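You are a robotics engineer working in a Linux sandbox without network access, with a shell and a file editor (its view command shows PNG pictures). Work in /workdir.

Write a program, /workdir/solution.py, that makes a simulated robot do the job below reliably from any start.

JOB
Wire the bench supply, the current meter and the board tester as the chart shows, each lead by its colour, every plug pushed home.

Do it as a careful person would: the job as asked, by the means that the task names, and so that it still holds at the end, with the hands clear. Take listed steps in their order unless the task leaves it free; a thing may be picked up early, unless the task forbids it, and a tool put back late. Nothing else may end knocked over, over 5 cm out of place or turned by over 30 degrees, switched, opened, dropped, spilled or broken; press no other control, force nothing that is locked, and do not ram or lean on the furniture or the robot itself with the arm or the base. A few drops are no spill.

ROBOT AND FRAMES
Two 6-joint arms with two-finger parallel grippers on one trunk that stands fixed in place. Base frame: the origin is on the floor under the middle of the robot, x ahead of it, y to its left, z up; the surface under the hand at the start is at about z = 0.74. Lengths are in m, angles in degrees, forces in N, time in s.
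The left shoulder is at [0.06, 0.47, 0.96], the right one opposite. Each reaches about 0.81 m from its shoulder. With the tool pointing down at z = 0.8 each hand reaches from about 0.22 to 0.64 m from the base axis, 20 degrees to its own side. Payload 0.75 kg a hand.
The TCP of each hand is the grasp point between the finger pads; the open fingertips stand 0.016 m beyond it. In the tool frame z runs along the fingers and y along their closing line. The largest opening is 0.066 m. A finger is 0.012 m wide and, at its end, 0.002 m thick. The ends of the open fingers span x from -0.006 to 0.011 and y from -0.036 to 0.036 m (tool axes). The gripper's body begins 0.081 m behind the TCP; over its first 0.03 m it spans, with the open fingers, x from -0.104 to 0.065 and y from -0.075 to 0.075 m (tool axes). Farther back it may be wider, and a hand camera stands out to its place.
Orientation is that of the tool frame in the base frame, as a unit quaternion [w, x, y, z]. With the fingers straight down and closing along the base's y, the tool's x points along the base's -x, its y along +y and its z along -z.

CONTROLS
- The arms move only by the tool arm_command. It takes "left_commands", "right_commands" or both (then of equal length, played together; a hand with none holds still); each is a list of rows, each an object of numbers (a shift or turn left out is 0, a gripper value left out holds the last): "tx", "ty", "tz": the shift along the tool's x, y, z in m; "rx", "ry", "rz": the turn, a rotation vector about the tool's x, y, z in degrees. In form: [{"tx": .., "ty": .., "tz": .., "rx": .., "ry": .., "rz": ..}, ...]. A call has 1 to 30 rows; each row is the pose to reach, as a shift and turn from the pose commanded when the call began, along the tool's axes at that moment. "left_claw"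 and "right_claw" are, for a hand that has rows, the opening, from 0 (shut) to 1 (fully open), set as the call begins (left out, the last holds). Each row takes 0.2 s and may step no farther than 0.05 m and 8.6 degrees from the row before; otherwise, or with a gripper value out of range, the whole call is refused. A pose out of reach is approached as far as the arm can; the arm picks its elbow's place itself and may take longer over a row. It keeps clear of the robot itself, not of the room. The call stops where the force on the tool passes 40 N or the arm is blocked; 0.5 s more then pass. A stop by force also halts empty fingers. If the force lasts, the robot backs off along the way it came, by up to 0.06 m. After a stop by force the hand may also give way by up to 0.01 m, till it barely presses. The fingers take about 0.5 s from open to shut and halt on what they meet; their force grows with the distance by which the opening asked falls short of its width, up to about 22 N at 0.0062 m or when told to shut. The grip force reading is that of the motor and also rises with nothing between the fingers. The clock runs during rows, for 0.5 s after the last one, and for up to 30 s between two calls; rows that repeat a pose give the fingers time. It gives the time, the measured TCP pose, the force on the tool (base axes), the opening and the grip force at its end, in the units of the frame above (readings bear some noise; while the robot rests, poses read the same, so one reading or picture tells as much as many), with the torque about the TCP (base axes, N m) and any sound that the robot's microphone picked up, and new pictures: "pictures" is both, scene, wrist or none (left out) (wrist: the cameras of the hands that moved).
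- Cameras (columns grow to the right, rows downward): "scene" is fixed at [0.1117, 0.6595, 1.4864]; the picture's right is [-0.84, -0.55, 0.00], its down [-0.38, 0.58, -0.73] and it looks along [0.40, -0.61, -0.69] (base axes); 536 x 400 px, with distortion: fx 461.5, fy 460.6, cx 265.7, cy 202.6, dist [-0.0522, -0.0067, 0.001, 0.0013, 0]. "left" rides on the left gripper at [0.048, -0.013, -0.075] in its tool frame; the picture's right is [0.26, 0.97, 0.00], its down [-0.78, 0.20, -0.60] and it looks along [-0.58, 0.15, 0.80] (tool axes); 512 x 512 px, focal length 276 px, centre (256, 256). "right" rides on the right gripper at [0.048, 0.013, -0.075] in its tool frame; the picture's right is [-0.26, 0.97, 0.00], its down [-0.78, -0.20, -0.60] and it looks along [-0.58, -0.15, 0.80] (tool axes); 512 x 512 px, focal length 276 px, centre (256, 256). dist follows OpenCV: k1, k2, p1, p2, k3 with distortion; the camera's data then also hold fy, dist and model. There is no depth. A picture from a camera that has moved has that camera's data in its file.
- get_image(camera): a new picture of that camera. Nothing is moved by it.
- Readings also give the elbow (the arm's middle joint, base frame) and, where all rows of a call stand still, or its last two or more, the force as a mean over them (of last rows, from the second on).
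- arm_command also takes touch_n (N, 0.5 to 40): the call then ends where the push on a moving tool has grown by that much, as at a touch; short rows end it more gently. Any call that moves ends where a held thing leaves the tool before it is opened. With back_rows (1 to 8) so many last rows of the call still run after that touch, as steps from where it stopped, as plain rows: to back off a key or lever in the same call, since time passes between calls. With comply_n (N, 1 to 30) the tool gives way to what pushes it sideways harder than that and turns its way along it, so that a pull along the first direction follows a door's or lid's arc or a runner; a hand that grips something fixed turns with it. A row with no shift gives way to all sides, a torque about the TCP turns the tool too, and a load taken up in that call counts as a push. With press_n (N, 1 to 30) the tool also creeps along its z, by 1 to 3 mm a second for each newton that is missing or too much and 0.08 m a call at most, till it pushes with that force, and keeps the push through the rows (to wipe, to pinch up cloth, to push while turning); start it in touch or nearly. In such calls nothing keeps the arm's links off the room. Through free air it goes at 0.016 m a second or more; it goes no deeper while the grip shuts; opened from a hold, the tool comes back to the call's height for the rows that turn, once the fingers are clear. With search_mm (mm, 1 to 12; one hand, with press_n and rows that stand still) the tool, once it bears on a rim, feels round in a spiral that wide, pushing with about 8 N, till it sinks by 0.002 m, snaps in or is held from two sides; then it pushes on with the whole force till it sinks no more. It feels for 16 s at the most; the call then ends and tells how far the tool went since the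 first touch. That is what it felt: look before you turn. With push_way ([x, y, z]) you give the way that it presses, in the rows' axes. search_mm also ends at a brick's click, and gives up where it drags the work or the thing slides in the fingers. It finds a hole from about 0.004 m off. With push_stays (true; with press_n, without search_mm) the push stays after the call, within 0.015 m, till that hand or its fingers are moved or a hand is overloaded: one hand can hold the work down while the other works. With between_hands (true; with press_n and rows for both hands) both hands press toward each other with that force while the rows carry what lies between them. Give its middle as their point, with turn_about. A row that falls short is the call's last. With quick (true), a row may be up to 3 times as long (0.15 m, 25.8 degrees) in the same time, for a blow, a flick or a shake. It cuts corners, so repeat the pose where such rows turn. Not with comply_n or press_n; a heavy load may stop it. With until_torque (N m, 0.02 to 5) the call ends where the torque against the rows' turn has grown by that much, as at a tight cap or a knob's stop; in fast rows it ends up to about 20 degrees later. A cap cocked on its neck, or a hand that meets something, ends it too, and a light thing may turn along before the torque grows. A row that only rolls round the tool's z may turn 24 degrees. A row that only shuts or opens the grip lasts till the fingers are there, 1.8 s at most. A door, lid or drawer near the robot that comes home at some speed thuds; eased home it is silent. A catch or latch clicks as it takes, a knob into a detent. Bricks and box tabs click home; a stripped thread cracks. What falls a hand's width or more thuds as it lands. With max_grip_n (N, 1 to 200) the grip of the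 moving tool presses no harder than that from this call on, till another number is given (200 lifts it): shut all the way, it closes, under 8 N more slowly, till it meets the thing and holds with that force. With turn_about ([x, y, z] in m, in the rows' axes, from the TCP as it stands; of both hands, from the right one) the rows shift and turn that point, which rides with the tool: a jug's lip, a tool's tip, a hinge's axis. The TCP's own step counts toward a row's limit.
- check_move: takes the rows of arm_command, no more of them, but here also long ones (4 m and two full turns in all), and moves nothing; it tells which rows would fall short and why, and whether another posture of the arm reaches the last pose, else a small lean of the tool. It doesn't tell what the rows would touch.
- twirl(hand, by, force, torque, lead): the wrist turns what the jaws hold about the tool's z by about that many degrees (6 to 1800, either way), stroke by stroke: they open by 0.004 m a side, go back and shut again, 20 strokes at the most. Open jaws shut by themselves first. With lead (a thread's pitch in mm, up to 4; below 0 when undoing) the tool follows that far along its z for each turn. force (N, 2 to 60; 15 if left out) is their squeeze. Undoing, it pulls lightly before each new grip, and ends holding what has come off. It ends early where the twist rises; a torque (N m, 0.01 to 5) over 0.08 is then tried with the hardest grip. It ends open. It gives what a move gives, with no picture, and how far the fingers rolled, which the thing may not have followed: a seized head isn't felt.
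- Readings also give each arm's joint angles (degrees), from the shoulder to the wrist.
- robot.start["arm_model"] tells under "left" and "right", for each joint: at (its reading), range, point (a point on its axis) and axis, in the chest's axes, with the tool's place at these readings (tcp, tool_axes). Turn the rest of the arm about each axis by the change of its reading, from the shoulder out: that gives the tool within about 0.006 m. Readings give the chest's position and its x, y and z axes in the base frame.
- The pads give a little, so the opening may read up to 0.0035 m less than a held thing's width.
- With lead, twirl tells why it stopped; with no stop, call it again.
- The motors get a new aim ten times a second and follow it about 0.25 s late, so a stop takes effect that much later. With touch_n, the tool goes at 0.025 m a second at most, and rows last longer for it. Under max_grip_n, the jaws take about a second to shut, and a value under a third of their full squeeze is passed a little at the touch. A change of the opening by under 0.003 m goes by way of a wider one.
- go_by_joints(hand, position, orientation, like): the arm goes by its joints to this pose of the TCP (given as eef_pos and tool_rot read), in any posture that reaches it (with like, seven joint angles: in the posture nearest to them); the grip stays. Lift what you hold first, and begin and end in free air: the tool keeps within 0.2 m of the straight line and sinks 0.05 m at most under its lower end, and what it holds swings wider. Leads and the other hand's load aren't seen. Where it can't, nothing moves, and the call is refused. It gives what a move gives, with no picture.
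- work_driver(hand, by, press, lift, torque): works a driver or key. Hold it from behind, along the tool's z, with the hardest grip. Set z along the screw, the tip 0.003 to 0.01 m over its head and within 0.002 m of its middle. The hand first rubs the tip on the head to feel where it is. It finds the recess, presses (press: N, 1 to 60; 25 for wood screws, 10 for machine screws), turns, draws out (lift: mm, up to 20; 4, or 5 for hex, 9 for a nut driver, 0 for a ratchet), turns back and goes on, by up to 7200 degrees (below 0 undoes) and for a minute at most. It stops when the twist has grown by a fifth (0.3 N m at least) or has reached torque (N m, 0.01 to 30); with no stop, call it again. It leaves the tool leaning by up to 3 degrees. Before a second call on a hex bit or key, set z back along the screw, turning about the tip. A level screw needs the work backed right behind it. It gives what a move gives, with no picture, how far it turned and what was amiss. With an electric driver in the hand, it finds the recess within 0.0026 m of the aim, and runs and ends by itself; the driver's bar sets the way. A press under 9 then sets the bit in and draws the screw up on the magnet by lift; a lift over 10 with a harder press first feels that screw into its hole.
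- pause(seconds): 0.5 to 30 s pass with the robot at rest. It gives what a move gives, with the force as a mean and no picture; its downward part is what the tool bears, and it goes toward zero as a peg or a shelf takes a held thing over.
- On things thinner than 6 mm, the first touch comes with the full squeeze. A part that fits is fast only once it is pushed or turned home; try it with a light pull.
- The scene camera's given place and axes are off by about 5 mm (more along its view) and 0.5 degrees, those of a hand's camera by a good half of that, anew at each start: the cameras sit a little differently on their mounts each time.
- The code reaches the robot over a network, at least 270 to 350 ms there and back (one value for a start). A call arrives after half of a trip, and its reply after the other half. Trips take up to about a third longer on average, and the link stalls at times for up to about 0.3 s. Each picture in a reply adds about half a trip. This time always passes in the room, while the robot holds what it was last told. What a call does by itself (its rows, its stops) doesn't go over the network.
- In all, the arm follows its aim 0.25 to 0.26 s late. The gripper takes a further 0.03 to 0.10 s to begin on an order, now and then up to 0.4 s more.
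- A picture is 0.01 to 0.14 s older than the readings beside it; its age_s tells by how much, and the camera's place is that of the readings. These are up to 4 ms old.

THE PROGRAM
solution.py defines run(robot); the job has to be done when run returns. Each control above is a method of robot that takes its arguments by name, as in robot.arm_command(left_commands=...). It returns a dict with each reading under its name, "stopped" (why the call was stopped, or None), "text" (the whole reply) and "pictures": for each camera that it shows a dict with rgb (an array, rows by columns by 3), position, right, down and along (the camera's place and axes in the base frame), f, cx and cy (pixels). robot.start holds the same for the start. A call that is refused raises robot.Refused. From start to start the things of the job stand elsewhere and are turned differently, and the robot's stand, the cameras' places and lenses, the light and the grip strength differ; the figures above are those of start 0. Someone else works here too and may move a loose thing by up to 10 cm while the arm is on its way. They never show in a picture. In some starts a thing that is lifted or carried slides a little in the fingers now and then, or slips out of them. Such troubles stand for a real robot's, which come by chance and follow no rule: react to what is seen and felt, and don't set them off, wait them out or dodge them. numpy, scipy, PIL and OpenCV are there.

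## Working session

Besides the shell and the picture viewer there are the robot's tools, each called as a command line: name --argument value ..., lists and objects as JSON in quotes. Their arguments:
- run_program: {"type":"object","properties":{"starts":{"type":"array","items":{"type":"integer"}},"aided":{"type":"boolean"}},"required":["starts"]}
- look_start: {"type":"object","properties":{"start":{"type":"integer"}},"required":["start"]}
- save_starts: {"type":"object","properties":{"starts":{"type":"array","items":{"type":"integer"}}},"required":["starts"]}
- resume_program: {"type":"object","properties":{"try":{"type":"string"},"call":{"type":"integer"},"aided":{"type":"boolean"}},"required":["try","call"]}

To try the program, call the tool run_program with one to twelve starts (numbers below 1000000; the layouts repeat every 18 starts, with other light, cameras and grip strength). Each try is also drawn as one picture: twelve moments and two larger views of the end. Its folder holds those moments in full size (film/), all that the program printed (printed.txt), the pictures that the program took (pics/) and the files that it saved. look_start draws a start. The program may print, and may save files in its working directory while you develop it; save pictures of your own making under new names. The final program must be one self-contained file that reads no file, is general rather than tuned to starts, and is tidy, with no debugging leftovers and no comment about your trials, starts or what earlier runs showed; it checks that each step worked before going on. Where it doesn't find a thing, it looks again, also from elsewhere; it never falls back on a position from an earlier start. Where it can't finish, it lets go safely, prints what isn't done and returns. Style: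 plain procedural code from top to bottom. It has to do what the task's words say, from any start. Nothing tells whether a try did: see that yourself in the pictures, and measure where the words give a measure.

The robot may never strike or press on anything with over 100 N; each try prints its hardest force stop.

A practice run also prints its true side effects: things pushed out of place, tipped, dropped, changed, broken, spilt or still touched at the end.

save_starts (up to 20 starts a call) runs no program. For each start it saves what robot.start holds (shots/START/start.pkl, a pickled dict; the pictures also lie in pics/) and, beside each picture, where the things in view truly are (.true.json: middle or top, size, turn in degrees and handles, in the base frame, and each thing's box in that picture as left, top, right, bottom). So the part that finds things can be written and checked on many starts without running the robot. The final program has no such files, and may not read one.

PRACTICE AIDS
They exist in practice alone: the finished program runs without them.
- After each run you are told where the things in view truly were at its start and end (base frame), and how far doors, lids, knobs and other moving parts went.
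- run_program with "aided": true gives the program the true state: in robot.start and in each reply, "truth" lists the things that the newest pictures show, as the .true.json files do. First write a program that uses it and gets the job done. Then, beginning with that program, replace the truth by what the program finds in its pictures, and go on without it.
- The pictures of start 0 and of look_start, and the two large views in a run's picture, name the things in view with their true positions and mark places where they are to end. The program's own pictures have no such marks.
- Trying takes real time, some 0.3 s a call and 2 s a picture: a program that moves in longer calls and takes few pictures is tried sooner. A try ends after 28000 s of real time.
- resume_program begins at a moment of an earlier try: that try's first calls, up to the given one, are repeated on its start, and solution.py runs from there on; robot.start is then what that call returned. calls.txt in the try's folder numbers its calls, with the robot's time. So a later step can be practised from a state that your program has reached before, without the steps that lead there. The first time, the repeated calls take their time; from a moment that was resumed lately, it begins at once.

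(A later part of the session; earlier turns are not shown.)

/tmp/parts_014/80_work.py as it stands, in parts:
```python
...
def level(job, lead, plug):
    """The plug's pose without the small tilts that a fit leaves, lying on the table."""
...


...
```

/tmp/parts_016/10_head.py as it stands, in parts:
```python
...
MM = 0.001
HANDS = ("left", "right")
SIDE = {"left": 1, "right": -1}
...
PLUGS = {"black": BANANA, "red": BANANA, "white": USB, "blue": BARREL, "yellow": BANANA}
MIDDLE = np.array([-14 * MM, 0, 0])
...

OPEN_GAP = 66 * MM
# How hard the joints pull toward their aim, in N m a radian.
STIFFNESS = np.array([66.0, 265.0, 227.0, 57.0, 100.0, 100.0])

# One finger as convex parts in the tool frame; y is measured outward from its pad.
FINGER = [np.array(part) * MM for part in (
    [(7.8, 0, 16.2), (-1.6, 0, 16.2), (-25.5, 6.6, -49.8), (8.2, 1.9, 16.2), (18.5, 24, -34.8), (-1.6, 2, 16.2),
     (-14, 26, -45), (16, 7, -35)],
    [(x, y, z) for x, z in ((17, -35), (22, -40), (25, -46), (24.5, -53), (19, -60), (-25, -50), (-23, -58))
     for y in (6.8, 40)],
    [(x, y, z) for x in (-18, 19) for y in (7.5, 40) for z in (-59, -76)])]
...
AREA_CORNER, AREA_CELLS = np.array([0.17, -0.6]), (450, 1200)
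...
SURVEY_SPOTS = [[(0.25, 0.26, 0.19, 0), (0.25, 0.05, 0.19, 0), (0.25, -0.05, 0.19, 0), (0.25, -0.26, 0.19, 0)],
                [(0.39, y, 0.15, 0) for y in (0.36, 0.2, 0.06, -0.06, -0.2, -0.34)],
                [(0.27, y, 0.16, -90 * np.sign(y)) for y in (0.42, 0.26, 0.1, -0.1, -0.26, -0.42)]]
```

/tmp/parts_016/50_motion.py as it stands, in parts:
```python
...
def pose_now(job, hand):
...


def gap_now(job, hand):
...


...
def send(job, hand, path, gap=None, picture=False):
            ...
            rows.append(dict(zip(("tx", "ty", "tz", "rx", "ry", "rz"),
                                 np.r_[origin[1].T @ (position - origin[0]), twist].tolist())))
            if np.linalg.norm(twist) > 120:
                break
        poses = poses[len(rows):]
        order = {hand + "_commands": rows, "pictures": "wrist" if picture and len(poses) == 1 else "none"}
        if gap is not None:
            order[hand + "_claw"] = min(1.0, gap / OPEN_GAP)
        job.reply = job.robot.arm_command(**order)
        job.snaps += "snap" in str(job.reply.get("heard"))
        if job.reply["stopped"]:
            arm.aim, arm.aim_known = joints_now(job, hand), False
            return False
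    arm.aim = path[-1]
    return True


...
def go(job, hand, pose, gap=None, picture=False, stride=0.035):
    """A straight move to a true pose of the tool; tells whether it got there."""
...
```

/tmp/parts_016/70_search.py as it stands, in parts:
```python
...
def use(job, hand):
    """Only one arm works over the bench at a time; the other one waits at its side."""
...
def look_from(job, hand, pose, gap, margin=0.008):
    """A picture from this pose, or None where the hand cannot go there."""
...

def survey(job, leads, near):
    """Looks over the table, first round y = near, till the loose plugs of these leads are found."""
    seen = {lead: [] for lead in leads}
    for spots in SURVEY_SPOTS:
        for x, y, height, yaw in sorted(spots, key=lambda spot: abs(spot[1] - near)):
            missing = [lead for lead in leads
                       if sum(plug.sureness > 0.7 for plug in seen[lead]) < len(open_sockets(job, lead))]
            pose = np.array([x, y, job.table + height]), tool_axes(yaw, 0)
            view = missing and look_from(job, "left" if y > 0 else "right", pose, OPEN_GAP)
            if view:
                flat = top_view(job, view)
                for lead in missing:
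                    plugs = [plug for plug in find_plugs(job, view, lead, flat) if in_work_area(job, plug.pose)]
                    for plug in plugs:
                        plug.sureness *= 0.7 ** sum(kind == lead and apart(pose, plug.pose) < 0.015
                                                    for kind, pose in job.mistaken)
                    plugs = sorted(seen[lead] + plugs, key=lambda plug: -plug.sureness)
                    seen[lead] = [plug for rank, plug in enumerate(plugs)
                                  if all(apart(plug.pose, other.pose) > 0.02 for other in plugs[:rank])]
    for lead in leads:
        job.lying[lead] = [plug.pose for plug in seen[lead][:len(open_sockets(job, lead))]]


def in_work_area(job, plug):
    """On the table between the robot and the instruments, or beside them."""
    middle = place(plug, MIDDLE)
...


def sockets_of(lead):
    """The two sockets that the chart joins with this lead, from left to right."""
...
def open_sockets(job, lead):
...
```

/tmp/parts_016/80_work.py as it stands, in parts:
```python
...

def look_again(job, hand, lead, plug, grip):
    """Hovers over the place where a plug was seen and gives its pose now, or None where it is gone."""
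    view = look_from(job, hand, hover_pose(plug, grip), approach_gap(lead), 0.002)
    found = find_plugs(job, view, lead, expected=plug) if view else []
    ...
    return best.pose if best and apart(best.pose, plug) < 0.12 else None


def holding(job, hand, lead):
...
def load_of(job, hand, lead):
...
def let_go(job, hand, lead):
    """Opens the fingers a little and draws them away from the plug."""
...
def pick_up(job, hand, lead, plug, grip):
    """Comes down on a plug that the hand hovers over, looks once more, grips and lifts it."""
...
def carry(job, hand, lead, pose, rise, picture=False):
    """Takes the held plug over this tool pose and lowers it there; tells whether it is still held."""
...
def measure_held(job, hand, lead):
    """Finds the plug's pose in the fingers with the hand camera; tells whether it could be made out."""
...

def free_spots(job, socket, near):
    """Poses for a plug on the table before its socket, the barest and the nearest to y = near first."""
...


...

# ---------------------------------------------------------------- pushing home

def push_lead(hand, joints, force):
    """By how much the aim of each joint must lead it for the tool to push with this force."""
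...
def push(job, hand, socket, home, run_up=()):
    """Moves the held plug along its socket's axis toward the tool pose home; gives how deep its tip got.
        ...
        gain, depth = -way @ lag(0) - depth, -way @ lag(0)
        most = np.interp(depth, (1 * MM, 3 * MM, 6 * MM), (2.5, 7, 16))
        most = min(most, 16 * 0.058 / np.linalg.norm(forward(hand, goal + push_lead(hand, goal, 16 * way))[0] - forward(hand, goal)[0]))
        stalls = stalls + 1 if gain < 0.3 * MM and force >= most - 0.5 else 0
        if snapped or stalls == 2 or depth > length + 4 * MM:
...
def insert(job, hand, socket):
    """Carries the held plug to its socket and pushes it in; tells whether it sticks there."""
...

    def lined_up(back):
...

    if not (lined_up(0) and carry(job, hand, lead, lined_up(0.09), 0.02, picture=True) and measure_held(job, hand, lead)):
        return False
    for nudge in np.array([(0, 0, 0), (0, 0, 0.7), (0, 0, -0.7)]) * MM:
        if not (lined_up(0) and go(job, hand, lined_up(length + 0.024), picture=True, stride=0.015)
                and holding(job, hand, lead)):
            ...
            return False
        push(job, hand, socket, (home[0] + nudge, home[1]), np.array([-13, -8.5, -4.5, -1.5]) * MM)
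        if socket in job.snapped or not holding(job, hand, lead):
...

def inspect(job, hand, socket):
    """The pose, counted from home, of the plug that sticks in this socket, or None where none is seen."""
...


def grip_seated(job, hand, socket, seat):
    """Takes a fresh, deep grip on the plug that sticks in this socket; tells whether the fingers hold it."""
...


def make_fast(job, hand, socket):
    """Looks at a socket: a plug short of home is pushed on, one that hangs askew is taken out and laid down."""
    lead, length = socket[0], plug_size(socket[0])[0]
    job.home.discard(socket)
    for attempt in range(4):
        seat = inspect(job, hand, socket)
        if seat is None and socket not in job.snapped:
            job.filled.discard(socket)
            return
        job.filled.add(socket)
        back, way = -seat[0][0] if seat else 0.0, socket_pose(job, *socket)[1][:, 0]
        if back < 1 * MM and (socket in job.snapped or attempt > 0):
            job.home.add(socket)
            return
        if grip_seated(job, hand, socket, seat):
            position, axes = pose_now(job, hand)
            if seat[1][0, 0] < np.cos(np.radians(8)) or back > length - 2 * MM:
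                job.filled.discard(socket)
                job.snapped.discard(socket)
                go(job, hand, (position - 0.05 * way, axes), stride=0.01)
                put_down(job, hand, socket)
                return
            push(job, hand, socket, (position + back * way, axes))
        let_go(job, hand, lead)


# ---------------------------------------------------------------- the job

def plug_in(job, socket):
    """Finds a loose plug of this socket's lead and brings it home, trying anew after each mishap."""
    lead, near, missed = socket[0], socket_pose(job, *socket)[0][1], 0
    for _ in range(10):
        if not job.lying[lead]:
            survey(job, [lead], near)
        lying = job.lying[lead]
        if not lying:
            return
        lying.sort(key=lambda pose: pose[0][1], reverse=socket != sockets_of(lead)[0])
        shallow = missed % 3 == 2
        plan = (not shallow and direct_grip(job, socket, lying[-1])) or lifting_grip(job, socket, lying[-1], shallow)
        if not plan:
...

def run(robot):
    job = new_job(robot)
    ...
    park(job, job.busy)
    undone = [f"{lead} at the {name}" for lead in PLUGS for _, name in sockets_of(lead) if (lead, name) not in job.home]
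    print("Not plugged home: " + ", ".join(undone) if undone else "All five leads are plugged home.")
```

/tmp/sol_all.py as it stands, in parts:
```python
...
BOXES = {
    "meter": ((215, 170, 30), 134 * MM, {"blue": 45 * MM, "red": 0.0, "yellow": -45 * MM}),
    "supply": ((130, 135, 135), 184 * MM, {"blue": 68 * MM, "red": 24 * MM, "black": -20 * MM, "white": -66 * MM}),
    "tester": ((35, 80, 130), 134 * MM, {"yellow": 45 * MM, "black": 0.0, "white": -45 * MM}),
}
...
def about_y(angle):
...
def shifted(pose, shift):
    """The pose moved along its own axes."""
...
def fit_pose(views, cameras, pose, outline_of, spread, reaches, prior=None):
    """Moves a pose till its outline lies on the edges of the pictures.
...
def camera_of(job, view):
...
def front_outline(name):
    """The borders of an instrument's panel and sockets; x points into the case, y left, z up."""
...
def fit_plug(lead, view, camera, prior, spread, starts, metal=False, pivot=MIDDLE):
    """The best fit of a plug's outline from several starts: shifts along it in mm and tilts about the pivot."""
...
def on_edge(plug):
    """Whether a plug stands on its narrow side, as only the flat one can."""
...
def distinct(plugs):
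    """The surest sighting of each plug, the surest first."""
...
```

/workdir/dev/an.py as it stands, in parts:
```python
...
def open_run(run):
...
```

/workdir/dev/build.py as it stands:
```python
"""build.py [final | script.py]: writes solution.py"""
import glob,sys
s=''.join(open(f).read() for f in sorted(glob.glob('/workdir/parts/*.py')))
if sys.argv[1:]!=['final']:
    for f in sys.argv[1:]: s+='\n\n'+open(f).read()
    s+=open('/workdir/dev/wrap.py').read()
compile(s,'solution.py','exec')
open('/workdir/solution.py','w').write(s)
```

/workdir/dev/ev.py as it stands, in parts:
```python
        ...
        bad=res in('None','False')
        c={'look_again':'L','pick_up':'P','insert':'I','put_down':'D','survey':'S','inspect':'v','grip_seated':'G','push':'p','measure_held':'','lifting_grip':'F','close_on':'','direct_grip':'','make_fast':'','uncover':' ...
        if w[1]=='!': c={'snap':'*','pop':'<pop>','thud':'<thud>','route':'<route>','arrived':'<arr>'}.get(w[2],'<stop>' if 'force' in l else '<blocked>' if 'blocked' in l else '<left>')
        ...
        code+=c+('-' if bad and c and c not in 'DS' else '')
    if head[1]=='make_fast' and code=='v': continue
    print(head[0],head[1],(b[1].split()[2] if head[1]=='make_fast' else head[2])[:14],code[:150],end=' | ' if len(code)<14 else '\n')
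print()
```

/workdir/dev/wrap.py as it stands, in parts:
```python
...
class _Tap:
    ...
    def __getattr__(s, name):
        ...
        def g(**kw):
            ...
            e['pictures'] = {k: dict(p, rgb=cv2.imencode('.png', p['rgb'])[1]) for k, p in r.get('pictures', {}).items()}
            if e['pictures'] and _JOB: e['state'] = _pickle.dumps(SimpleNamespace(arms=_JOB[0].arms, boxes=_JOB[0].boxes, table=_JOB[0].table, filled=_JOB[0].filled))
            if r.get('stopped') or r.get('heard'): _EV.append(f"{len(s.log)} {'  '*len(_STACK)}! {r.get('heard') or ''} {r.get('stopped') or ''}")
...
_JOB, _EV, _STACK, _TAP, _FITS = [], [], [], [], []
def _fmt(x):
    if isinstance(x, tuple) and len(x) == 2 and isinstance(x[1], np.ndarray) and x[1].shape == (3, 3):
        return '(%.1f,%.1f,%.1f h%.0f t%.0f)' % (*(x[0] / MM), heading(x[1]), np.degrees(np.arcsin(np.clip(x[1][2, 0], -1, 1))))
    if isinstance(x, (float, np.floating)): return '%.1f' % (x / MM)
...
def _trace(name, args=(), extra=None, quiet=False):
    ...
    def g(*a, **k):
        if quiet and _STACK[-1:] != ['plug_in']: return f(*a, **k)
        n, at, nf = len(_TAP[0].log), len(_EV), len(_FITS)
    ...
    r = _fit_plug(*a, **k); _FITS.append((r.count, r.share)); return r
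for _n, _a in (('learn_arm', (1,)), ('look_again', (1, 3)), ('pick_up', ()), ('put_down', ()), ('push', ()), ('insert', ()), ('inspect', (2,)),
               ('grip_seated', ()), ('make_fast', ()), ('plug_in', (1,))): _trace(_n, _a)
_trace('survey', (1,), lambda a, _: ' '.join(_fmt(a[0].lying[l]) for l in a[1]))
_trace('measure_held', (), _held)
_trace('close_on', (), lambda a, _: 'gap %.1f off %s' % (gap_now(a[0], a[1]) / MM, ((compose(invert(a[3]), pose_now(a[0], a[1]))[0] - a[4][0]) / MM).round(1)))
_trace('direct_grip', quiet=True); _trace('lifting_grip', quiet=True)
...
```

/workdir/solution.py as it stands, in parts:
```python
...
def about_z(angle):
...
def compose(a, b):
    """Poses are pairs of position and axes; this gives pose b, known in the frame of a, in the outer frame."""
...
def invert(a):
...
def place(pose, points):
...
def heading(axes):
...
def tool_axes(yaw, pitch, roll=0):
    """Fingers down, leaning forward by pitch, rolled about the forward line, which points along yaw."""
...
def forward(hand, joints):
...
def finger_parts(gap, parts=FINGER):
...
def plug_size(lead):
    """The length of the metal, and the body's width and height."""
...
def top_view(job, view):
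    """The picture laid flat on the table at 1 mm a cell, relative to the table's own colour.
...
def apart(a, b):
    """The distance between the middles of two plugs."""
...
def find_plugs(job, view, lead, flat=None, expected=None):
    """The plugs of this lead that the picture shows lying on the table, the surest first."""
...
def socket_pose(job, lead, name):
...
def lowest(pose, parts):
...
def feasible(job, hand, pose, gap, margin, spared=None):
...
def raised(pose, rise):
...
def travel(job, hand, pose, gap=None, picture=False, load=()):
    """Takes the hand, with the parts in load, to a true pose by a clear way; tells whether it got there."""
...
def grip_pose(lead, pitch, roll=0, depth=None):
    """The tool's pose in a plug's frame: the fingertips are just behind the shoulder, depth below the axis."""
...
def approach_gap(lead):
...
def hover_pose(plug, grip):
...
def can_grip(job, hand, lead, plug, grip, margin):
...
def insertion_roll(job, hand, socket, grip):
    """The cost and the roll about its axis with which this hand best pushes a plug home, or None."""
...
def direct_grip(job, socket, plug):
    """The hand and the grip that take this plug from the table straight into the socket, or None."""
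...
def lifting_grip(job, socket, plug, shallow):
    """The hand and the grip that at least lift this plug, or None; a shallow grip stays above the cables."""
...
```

View /workdir/v/a.png

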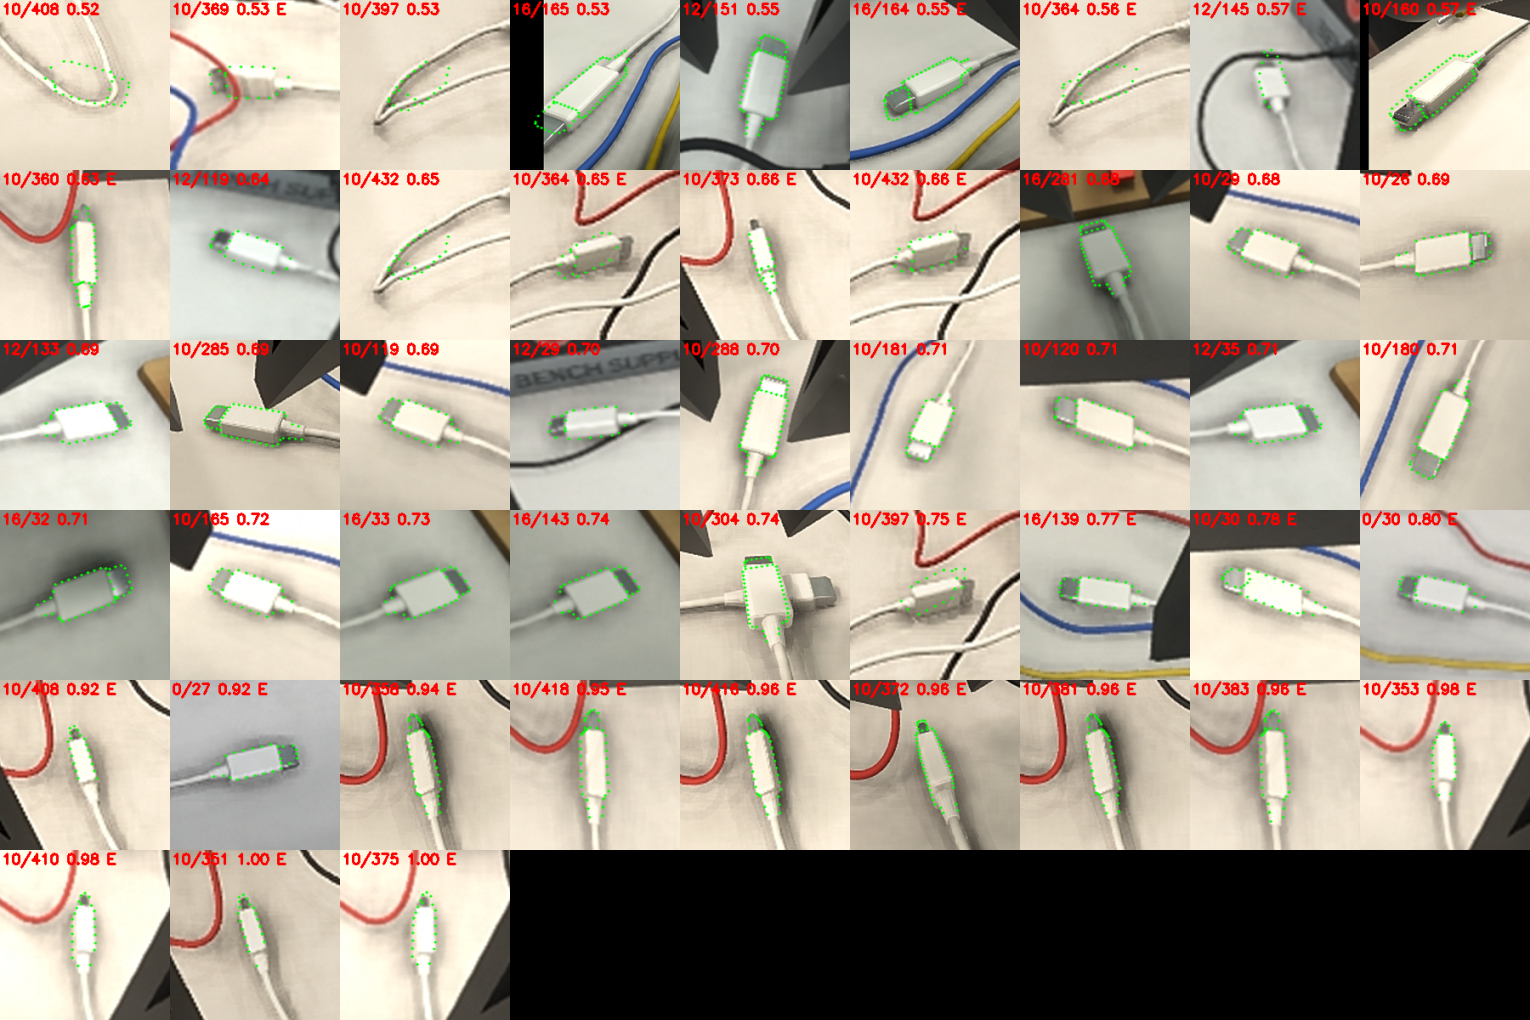

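```bash
cd /workdir; python3 - <<'E'
p='parts/80_work.py';s=open(p).read()

# ---- picking / putting down
a=s.index('def free_spots(');b=s.index('# ---------------------------------------------------------------- pushing home')
s=s[:a]+'''def nudge(job, lead, plug, backward):
    """Draws the fingertips across a plug: one on its edge tips over, one in a tight place comes out of it.

    Gives the pose at which it should lie then, or None where the fingers cannot get at it.
    """
    middle, yaw = place(plug, MIDDLE) * (1, 1, 0), heading(plug[1]) % 180 - 90
    height, stroke = (11.5 * MM, 12 * MM) if on_edge(plug) else (2 * MM, 45 * MM)
    way = about_z(yaw)[:, 0] * (1 if (middle[0] < 0.33) != (backward and on_edge(plug)) else -1)
    for run_up in np.array([20, 16, 13, 10, 7]) * MM:
        for hand in sorted(HANDS, key=lambda hand: -SIDE[hand] * middle[1]):
            for pitch in (10, 25, -10, -25):
                axes = tool_axes(yaw, pitch)
                start = middle - run_up * way - axes @ FINGER[0][:2].mean(axis=0), axes
                start = raised(start, job.table + height - lowest(start, finger_parts(NUDGE_GAP)))
                end = start[0] + (run_up + stroke) * way, axes
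                stops = [raised(start, 0.04), start, end, raised(end, 0.04)]
                if all(feasible(job, hand, stop, NUDGE_GAP, 1 * MM) for stop in stops):
                    use(job, hand)
                    if travel(job, hand, stops[0], NUDGE_GAP):
                        for stop in stops[1:]:
                            go(job, hand, stop, stride=0.008)
                    return level(job, lead, (plug[0] + stroke * way, plug[1]))
    return None


def outward(socket):
    """1 for a lead's left socket, -1 for its right one."""
    return 1 if socket == sockets_of(socket[0])[0] else -1


def apron_edge(job):
    """The loops of the plugged leads come to rest between this x and the instruments."""
    return min(box[0][0] for box in job.boxes.values()) - APRON


def spots_before(job, socket, near):
    """Costs and poses for a plug on the table between y = near and its socket, within reach of its other end."""
    lead, front = socket[0], socket_pose(job, *socket)[0]
    anchors = [socket_pose(job, *other)[0] for other in sockets_of(lead) if other != socket and other in job.filled]
    return [(8 * abs(y - front[1]) + 6 * abs(y - near) + 8 * abs(x - front[0] + 0.11),
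             level(job, lead, (np.array([x, y, 0]), about_z(yaw * outward(socket)))))
            for x in front[0] - np.arange(0.08, 0.21, 0.015)
            for y in np.arange(min(near, front[1]) - 0.08, max(near, front[1]) + 0.08, 0.02)
            if all(np.hypot(*(anchor[:2] - (x, y))) < np.linalg.norm(anchor - front) + 0.05 for anchor in anchors)
            for yaw in (0, 30, 60, 85)]


def spots_aside(job, socket, near):
    """Costs and poses for a plug off the apron, best a little outward of y = near, which keeps its lead straight."""
    side, edge = outward(socket), apron_edge(job)
    return [(50 * abs(step - 0.025) + 10 * abs(edge - 0.03 - x),
             level(job, socket[0], (np.array([x, near + side * step, 0]), about_z(90 * side))))
            for x in np.arange(edge - 0.01, 0.215, -0.006) for step in np.arange(-0.05, 0.1, 0.015)]


def crowding(job, plug):
    """How much already lies where this plug and the fingers beside it would be."""
    footprint = np.array([(x, y, 0) for x in range(-40, 17, 2) for y in range(-16, 17, 2)]) * MM
    cells = np.round((place(plug, footprint)[:, :2] - AREA_CORNER) / MM).astype(int)
    clutter = job.clutter[tuple(np.clip(cells, 0, np.subtract(AREA_CELLS, 1)).T)].mean()
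    return clutter + sum(max(0, 0.5 - apart(plug, other) / 0.1) for poses in job.lying.values() for other in poses)


def laying_pose(job, hand, lead, plug):
    """The tool's pose that lays the held plug on the table at this pose, or None where it cannot go there."""
    held = job.arms[hand].held
    fingers = invert(held)[1][:, 2]
    axes = tool_axes(heading(plug[1]), np.clip(np.degrees(np.arctan2(fingers[0], -fingers[2])), -10, 45))
    pose = place(plug, MIDDLE) - axes @ place(held, MIDDLE), axes
    pose = raised(pose, job.table + 1 * MM - lowest(pose, load_of(job, hand, lead) + finger_parts(gap_now(job, hand))))
    clear = all(feasible(job, hand, raised(pose, rise), approach_gap(lead), 0.012) for rise in (0, 0.06))
    return pose if clear else None


def put_down(job, hand, socket, spots, origin=None):
    """Lays the held plug on the best of these spots; where its cable holds it back, at its origin or just below."""
    lead, options = socket[0], []
    for cost, plug in sorted(((cost + 25 * crowding(job, plug), plug) for cost, plug in spots), key=lambda s: s[0]):
        if len(options) < 15 and laying_pose(job, hand, lead, plug):
            plan = direct_grip(job, socket, plug)
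            options.append((cost + (plan.cost / 2 if plan else 15), plug))
    for plug in (min(options, key=lambda option: option[0], default=(0, origin))[1], origin, None):
        plug = plug or level(job, lead, compose(pose_now(job, hand), job.arms[hand].held))
        pose = holding(job, hand, lead) and laying_pose(job, hand, lead, plug)
        if pose and carry(job, hand, lead, pose, 0.06):
            job.lying[lead].append(plug)
            break
    let_go(job, hand, lead)


def take(job, socket, direct):
    """Finds the loose plug that is meant for this socket and picks it up, trying anew after each mishap.

    With direct, it prefers a grip that can push the plug home. Gives the plan that worked, or None.
    """
    lead, missed, surveys, lost = socket[0], 0, 0, len(job.lying[socket[0]]) < len(open_sockets(job, socket[0]))
    for attempt in range(12):
        if lost and surveys < 3:
            survey(job, [lead])
            surveys, lost = surveys + 1, False
        lying = job.lying[lead]
        if not lying:
            return None
        lying.sort(key=lambda pose: pose[0][1] * outward(socket))
        believed, shallow = lying.pop(), missed % 3 == 2
        plan = not on_edge(believed) and (direct and not shallow and direct_grip(job, socket, believed)
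                                          or lifting_grip(job, socket, believed, shallow))
        plug = look_again(job, plan, lead, believed) if plan else nudge(job, lead, believed, attempt % 4 > 1)
        if not plug:
            job.mistaken.append((lead, believed))
            lost = True
            continue
        lost = any(apart(pose, plug) < 0.02 for pose in lying)
        lying[:] = [pose for pose in lying if apart(pose, plug) > 0.02] + [plug]
        if lost or not plan or on_edge(plug) or apart(plug, believed) > 0.015:
            continue
        if can_grip(job, plan.hand, lead, plug, plan.grip, 0.002):
            if pick_up(job, plan.hand, lead, plug, plan.grip):
                plan.origin = lying.pop()
                return plan
            let_go(job, plan.hand, lead)
        missed += 1
    return None


'''+s[b:]
s=s.replace('''def look_again(job, hand, lead, plug, grip):
    """Hovers over the place where a plug was seen and gives its pose now, or None where it is gone."""
    view = look_from(job, hand, hover_pose(plug, grip), approach_gap(lead), 0.002)''','''def look_again(job, plan, lead, plug):
    """Hovers over the place where a plug was seen and gives its pose now, or None where it is gone."""
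    view = look_from(job, plan.hand, hover_pose(plug, plan.grip), approach_gap(lead), 0.002)''')

s=s.replace('''        most = np.interp(depth, (1 * MM, 3 * MM, 6 * MM), (2.5, 7, 16))
        most = min(most, 16 * 0.058 / np.linalg.norm(forward(hand, goal + push_lead(hand, goal, 16 * way))[0] - forward(hand, goal)[0]))
''','''        give = np.linalg.norm(forward(hand, goal + push_lead(hand, goal, 16 * way))[0] - forward(hand, goal)[0]) / 16
        most = min(np.interp(depth, (1 * MM, 3 * MM, 6 * MM), (2.5, 7, 16)), LONGEST_LEAD / give)
''')
s=s.replace('''    if not (lined_up(0) and carry(job, hand, lead, lined_up(0.09), 0.02, picture=True) and measure_held(job, hand, lead)):
        return False
    for nudge in np.array''','''    if not (lined_up(0) and carry(job, hand, lead, lined_up(0.09), 0.02, picture=True)
            and measure_held(job, hand, lead)):
        return False
    for offset in np.array''').replace("home[0] + nudge","home[0] + offset")

a=s.index('def make_fast(')
s=s[:a]+'''def make_fast(job, hand, socket):
    """Looks at a socket: a plug short of home is pushed on, one that hangs askew is taken out and laid down.

    Tells whether the plug was found home, with nothing to do.
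    """
    lead, length = socket[0], plug_size(socket[0])[0]
    job.home.discard(socket)
    for attempt in range(4):
        seat = inspect(job, hand, socket)
        if not seat:
            job.filled.discard(socket)
            job.snapped.discard(socket)
            break
        job.filled.add(socket)
        back, way = -seat[0][0], socket_pose(job, *socket)[1][:, 0]
        if back < 1 * MM and (socket in job.snapped or attempt > 0):
            job.home.add(socket)
            job.snapped.add(socket)
            return attempt == 0
        use(job, hand)
        if grip_seated(job, hand, socket, seat):
            position, axes = pose_now(job, hand)
            if seat[1][0, 0] < np.cos(np.radians(8)) or back > length - 2 * MM:
                job.filled.discard(socket)
                job.snapped.discard(socket)
                go(job, hand, (position - 0.05 * way, axes), stride=0.01)
                put_down(job, hand, socket, spots_before(job, socket, position[1]))
                break
            push(job, hand, socket, (position + back * way, axes))
        let_go(job, hand, lead)
    return False


# ---------------------------------------------------------------- the job

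def clear_apron(job, lead):
    """Moves a loose lead away from the instruments, where the loop of another one would come to trap it."""
    moved = False
    for socket in sockets_of(lead) if len(open_sockets(job, lead)) == 2 else ():
        plugs = sorted(job.lying[lead], key=lambda pose: pose[0][1] * outward(socket))
        if plugs and place(plugs[-1], MIDDLE)[0] > apron_edge(job) + 0.01:
            plan, moved = take(job, socket, False), True
            if plan:
                put_down(job, plan.hand, socket, spots_aside(job, socket, plan.origin[0][1]), plan.origin)
    if moved:
        survey(job, list(PLUGS), 1)


def plug_in(job, socket):
    """Brings a loose plug of this socket's lead home; one that is gripped awkwardly is first laid down anew."""
    lead = socket[0]
    for _ in range(6):
        plan = socket not in job.filled and take(job, socket, True)
        if not plan:
            return
        hand = plan.hand
        if not (plan.direct and insert(job, hand, socket)) and holding(job, hand, lead):
            put_down(job, hand, socket, spots_before(job, socket, pose_now(job, hand)[0][1]), plan.origin)
            continue
        let_go(job, hand, lead)
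        if socket in job.snapped:
            job.filled.add(socket)
        else:
            make_fast(job, hand, socket)


def nearer_hand(job, socket):
    grip = grip_pose(socket[0], 30)
    return min(HANDS, key=lambda hand: (insertion_roll(job, hand, socket, grip) or (100,))[0]
               - SIDE[hand] * socket_pose(job, *socket)[0][1])


def wire(job):
    """Plugs in the leads, from the nearest to the instruments to the farthest, then checks every socket."""
    survey(job, list(PLUGS))
    leads = sorted(PLUGS, key=lambda lead: -np.mean([pose[0][0] for pose in job.lying[lead]] or [0]))
    sockets = sorted((socket for lead in leads for socket in sockets_of(lead)),
                     key=lambda socket: socket_pose(job, *socket)[0][1])
    for _ in range(4):
        for rank, lead in enumerate(leads):
            if open_sockets(job, lead):
                for later in reversed(leads[rank + 1:]):
                    clear_apron(job, later)
                for socket in sorted(sockets_of(lead), key=lambda socket: socket[1] != "supply"):
                    plug_in(job, socket)
                survey(job, list(PLUGS), 1)
        if all([make_fast(job, nearer_hand(job, socket), socket) for socket in sockets]):
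            return


'''+s[s.index('def run(robot):'):]
s=s.replace('''    undone = [f"{lead} at the {name}" for lead in PLUGS for _, name in sockets_of(lead) if (lead, name) not in job.home]
''','''    undone = [" at the ".join(socket) for lead in PLUGS for socket in sockets_of(lead) if socket not in job.home]
''')
open(p,'w').write(s)

p='parts/70_search.py';s=open(p).read()
a=s.index('def survey(');b=s.index('def in_work_area')
s=s[:a]+'''def survey(job, leads, rounds=len(SURVEY_SPOTS)):
    """Looks over the table, first near the hand, till the loose plugs of these leads are found.

    A plug that is not seen again, as when a cable lies on it, is taken to be where it was.
    """
    seen = {lead: [SimpleNamespace(pose=pose, sureness=0.65) for pose in job.lying[lead]] for lead in leads}
    near = pose_now(job, job.busy)[0][1]
    for spots in SURVEY_SPOTS[:rounds]:
        for x, y, height, yaw in sorted(spots, key=lambda spot: abs(spot[1] - near)):
            missing = [lead for lead in leads
                       if sum(plug.sureness > 0.7 for plug in seen[lead]) < len(open_sockets(job, lead))]
            pose = np.array([x, y, job.table + height]), tool_axes(yaw, 0)
            view = missing and look_from(job, "left" if y > 0 else "right", pose, OPEN_GAP)
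            if view:
                flat = top_view(job, view)
                for lead in missing:
                    plugs = [plug for plug in find_plugs(job, view, lead, flat) if in_work_area(job, plug.pose)]
                    for plug in plugs:
                        plug.sureness *= 0.7 ** sum(kind == lead and apart(pose, plug.pose) < 0.015
                                                    for kind, pose in job.mistaken)
                    seen[lead] = distinct(seen[lead] + plugs)
    for lead in leads:
        job.lying[lead] = [level(job, lead, plug.pose) for plug in seen[lead][:len(open_sockets(job, lead))]]


'''+s[b:]
open(p,'w').write(s)

p='parts/10_head.py';s=open(p).read()
s=s.replace('''OPEN_GAP = 66 * MM
# How hard the joints pull toward their aim, in N m a radian.
STIFFNESS = np.array([66.0, 265.0, 227.0, 57.0, 100.0, 100.0])
''','''# How far from the panels the loop of a plugged lead may come to lie.
APRON = 0.16

OPEN_GAP, NUDGE_GAP = 66 * MM, 14 * MM
# How hard the joints pull toward their aim, in N m a radian, and how far the aim may lead the tool.
STIFFNESS = np.array([66.0, 265.0, 227.0, 57.0, 100.0, 100.0])
LONGEST_LEAD = 0.058
''')
open(p,'w').write(s)

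p='parts/50_motion.py';s=open(p).read()
s=s.replace('''        job.reply = job.robot.arm_command(**order)
        job.snaps''','''        try:
            job.reply = job.robot.arm_command(**order)
        except job.robot.Refused as refusal:
            print("A move was refused:", refusal)
            job.reply = dict(job.reply, stopped="refused", heard=None)
        job.snaps''')
open(p,'w').write(s)

p='dev/wrap.py';s=open(p).read()
s=s.replace("if quiet and _STACK[-1:] != ['plug_in']","if quiet and _STACK[-1:] != ['take']")
s=s.replace("('look_again', (1, 3)), ('pick_up', ()), ('put_down', ()),","('look_again', (3,)), ('pick_up', ()), ('nudge', (2,)), ('take', (1,)), ('clear_apron', (1,)),")
s=s.replace("('make_fast', ())","('make_fast', (2,))")
s=s.replace("_trace('measure_held', (), _held)","_trace('measure_held', (), _held)\n_trace('put_down', (), lambda a, _: _fmt(a[0].lying[a[2][0]][-1:]))")
s=s.replace("return '(%.1f,%.1f,%.1f h%.0f t%.0f)' % (*(x[0] / MM), heading(x[1]), np.degrees(np.arcsin(np.clip(x[1][2, 0], -1, 1))))","return '(%.1f,%.1f,%.1f h%.0f t%.0f%s)' % (*(x[0] / MM), heading(x[1]), np.degrees(np.arcsin(np.clip(x[1][2, 0], -1, 1))), ' EDGE' * on_edge(x))")
s=s.replace("table=_JOB[0].table, filled=_JOB[0].filled)","table=_JOB[0].table, filled=_JOB[0].filled, lying=_JOB[0].lying, mistaken=_JOB[0].mistaken, snapped=_JOB[0].snapped)")
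open(p,'w').write(s)

p='dev/ev.py';s=open(p).read()
s=s.replace("'uncover':'U','move_plug':'M'","'nudge':'N','take':''").replace("'lifting_grip':'F'","'lifting_grip':'F' if head[1]=='plug_in' or bad else ''")
s=s.replace("if head[1]=='make_fast' and code=='v': continue","if head[1]=='make_fast' and code=='v' or head[1] in('clear_apron','plug_in','survey') and not code: continue")
s=s.replace("print(head[0],head[1],(b[1].split()[2] if head[1]=='make_fast' else head[2])[:14],code[:150],end=' | ' if len(code)<14 else '\\n')","print(head[0],{'plug_in':'','clear_apron':'~','make_fast':'?'}.get(head[1],head[1])+head[2][:10],code[:150],end=' | ')")
open(p,'w').write(s)
E
python3 dev/build.py; python3 -m pyflakes solution.py 2>/dev/null | head; awk 'length>120{print FILENAME": "FNR}' parts/*.py
```

```text
parts/40_calib.py: 96
parts/70_search.py: 38
parts/80_work.py: 296
```

```bash
cd /workdir; python3 - <<'E'
p='parts/80_work.py';s=open(p).read()
s=s.replace("        use(job, hand)\n        if grip_seated","        if grip_seated")
a=s.index('def inspect(');b=s.index('def grip_seated')
s=s[:a]+'''def fit_seated(job, view, socket):
    """The fit of a plug that sticks straight in this socket or hangs from its mouth, with its pose counted from home."""
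    lead, name = socket
    camera, outline, tip = camera_of(job, view), front_outline(name), np.array([plug_size(lead)[0], 0, 0])
    front = fit_pose([view], [camera], job.boxes[name], lambda *_: outline, (0.7, 0.7, 0.4, 0.1, 0.1, 0.2), (3, 2, 2))
    home = shifted(front.pose, [0, BOXES[name][2][lead], 0])
    fit = fit_plug(lead, view, camera, home, (8, 0.4, 0.3, 2 if lead == "white" else 15, 2, 2),
                   [(-back, 0) for back in (0, 3, 6, 9, 12)], pivot=np.zeros(3))
    if fit.share < 0.5:
        hanging = fit_plug(lead, view, camera, shifted(compose(home, ((2 * MM, 0, 0), about_y(-20))), -tip),
                           (3, 1, 1, 10, 15, 10), [(0, tilt) for tilt in (-20, -10, 0, 10)], pivot=tip)
        fit = hanging if hanging.share > 0.55 else fit
    fit.pose = compose(invert(home), fit.pose)
    return fit


def inspect(job, hand, socket):
    """The pose, counted from home, of the plug that sticks in this socket, or None where none is seen."""
    fits = []
    for yaw, pitch in ((-40, 15), (0, 20), (40, 20), (-40, 25), (-60, 30), (0, 35)):
        if len(fits) < 3 and all(0.25 < fit.share < 0.55 or len(fits) == 1 and fit.share < 0.55 for fit in fits):
            pose = compose(socket_pose(job, *socket), (MIDDLE, tool_axes(yaw * SIDE[hand], pitch)))
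            view = look_from(job, hand, shifted(pose, [-0.008, 0, -0.062]), 0.04)
            fits += [fit_seated(job, view, socket)] if view else []
    best = max(fits, key=lambda fit: fit.share * (fit.count > 30), default=None)
    return best.pose if best and best.count > 30 and best.share > 0.42 else None


'''+s[b:]
s=s.replace("if len(fits) < 3 and all(0.25 < fit.share < 0.55 or len(fits) == 1 and fit.share < 0.55 for fit in fits):","if len(fits) < 3 and all(fit.share < 0.55 for fit in fits):")
s=s.replace('"""The fit of a plug that sticks straight in this socket or hangs from its mouth, with its pose counted from home."""','"""The fit of a plug that sticks in this socket or hangs from its mouth; its pose is counted from home."""')
open(p,'w').write(s)
E
python3 dev/build.py; cat > dev/t35.py <<'E'
"""offline smoke test of the spot and nudge planners"""
import sys; sys.path.insert(0,'dev')
import lib,time
from an import *
from t12 import *
L,job=open_run('016_start12');vars(job).update(vars(pickle.loads(L[49]['state'] if 'state' in L[49] else L[48]['state'])));job.reply=L[48]
G=lib.__dict__
G['use']=lambda *a:None;G['travel']=lambda j,h,p,g=None:print('  travel',h,p[0],round(heading(-p[1])),round(np.degrees(np.arcsin(p[1][0,2])))) or True;G['go']=lambda j,h,p,**k:print('    go',p[0]*1000)
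for x,y,h,r in ((.471,-.19,-82,0),(.48,-.19,-90,0),(.48,.1,90,0),(.41,0,7,90),(.3,.2,90,90),(.19,.1,90,0),(.45,-.3,-120,90)):
    p=level(job,'white' if r else 'black',shifted((np.array([x,y,0]),about_z(h)),-MIDDLE),r);t=time.time()
    print(x,y,h,r);q=nudge(job,'white' if r else 'black',p,False);print('  ->',q and q[0],round(time.time()-t,1))
job.arms['left'].held=invert(grip_pose('red',15));job.reply=dict(job.reply,left_finger_gap=.011)
S=spots_aside(job,('red','meter'),.21);print(len(S),sum(bool(laying_pose(job,'left','red',p)) for c,p in S),[round(p[0][0],3) for c,p in S if abs(p[0][1]-.234)<.016 and direct_grip(job,('red','meter'),p)])
E
python3 dev/t35.py
```

```text
0.471 -0.19 -82 0
  travel right [ 0.47 -0.19  0.80] 8 25
    go [ 473.93 -189.59  760.10]
    go [ 422.44 -196.82  760.10]
    go [ 422.44 -196.82  800.10]
  -> [ 0.43 -0.21  0.75] 0.0
0.48 -0.19 -90 0
  -> None 0.0
0.48 0.1 90 0
  -> None 0.0
0.41 0 7 90
  travel left [ 0.41 -0.02  0.81] -83 1
    go [412.47 -20.09 768.83]
    go [408.57  11.67 768.83]
    go [408.57  11.67 808.83]
  -> [0.42 0.01 0.74] 0.0
0.3 0.2 90 90
  travel left [0.28 0.20 0.81] 0 10
    go [280.24 200.00 768.83]
    go [312.24 200.00 768.83]
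    go [312.24 200.00 808.83]
  -> [0.31 0.21 0.74] 0.0
0.19 0.1 90 0
  travel left [0.19 0.10 0.80] 0 -25
    go [192.66 100.00 757.31]
    go [244.66 100.00 757.31]
    go [244.66 100.00 797.31]
  -> [0.23 0.11 0.75] 0.0
0.45 -0.3 -120 90
  travel right [ 0.46 -0.31  0.81] -30 21
    go [ 463.82 -307.98  769.60]
    go [ 436.11 -291.98  769.60]
    go [ 436.11 -291.98  809.60]
  -> [ 0.43 -0.31  0.74] 0.0
187 99 [np.float64(0.316), np.float64(0.316), np.float64(0.316), np.float64(0.31), np.float64(0.31), np.float64(0.31), np.float64(0.304), np.float64(0.304), np.float64(0.304), np.float64(0.298), np.float64(0.298), np.float64(0.298), np.float64(0.292), np.float64(0.292), np.float64(0.292), np.float64(0.286), np.float64(0.286), np.float64(0.286), np.float64(0.28), np.float64(0.28), np.float64(0.28), np.float64(0.274), np.float64(0.274), np.float64(0.274), np.float64(0.268), np.float64(0.268), np.float64(0.268), np.float64(0.262), np.float64(0.262), np.float64(0.262), np.float64(0.256), np.float64(0.256), np.float64(0.256), np.float64(0.25), np.float64(0.25), np.float64(0.25), np.float64(0.244), np.float64(0.244), np.float64(0.244), np.float64(0.238), np.float64(0.238), np.float64(0.238), np.float64(0.232), np.float64(0.232), np.float64(0.232)]
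```

```bash
cd /workdir; python3 - <<'E'
p='parts/80_work.py';s=open(p).read()
s=s.replace("np.array([20, 16, 13, 10, 7]) * MM","np.array([20, 16, 13, 10, 7, 4, 1]) * MM")
a=s.index('def laying_pose(');b=s.index('def put_down(')
s=s[:a]+'''def laying_pose(job, hand, lead, plug):
    """The tool's pose that lays the held plug on the table at this pose, or None where it cannot go there."""
    held = job.arms[hand].held
    fingers, parts = invert(held)[1][:, 2], load_of(job, hand, lead) + finger_parts(gap_now(job, hand))
    for roll in (0, -9, 9, -18, 18):
        axes = tool_axes(heading(plug[1]), np.clip(np.degrees(np.arctan2(fingers[0], -fingers[2])), -10, 45), roll)
        pose = place(plug, MIDDLE) - axes @ place(held, MIDDLE), axes
        pose = raised(pose, job.table + 1 * MM - lowest(pose, parts))
        if all(feasible(job, hand, raised(pose, rise), approach_gap(lead), 0.012) for rise in (0, 0.06)):
            return pose
    return None


'''+s[b:]
open(p,'w').write(s)
E
python3 dev/build.py; python3 dev/t35.py 2>&1 | cut -c1-100 | grep -v go
```

```text
0.471 -0.19 -82 0
  travel right [ 0.47 -0.19  0.80] 8 25
  -> [ 0.43 -0.21  0.75] 0.0
0.48 -0.19 -90 0
  -> None 0.0
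0.48 0.1 90 0
  travel left [0.48 0.10 0.80] 0 25
  -> [0.43 0.11 0.75] 0.0
0.41 0 7 90
  travel left [ 0.41 -0.02  0.81] -83 1
  -> [0.42 0.01 0.74] 0.0
0.3 0.2 90 90
  travel left [0.28 0.20 0.81] 0 10
  -> [0.31 0.21 0.74] 0.0
0.19 0.1 90 0
  travel left [0.19 0.10 0.80] 0 -25
  -> [0.23 0.11 0.75] 0.0
0.45 -0.3 -120 90
  travel right [ 0.46 -0.31  0.81] -30 21
  -> [ 0.43 -0.31  0.74] 0.0
187 154 [np.float64(0.316), np.float64(0.316), np.float64(0.316), np.float64(0.31), np.float64(0.31)
```

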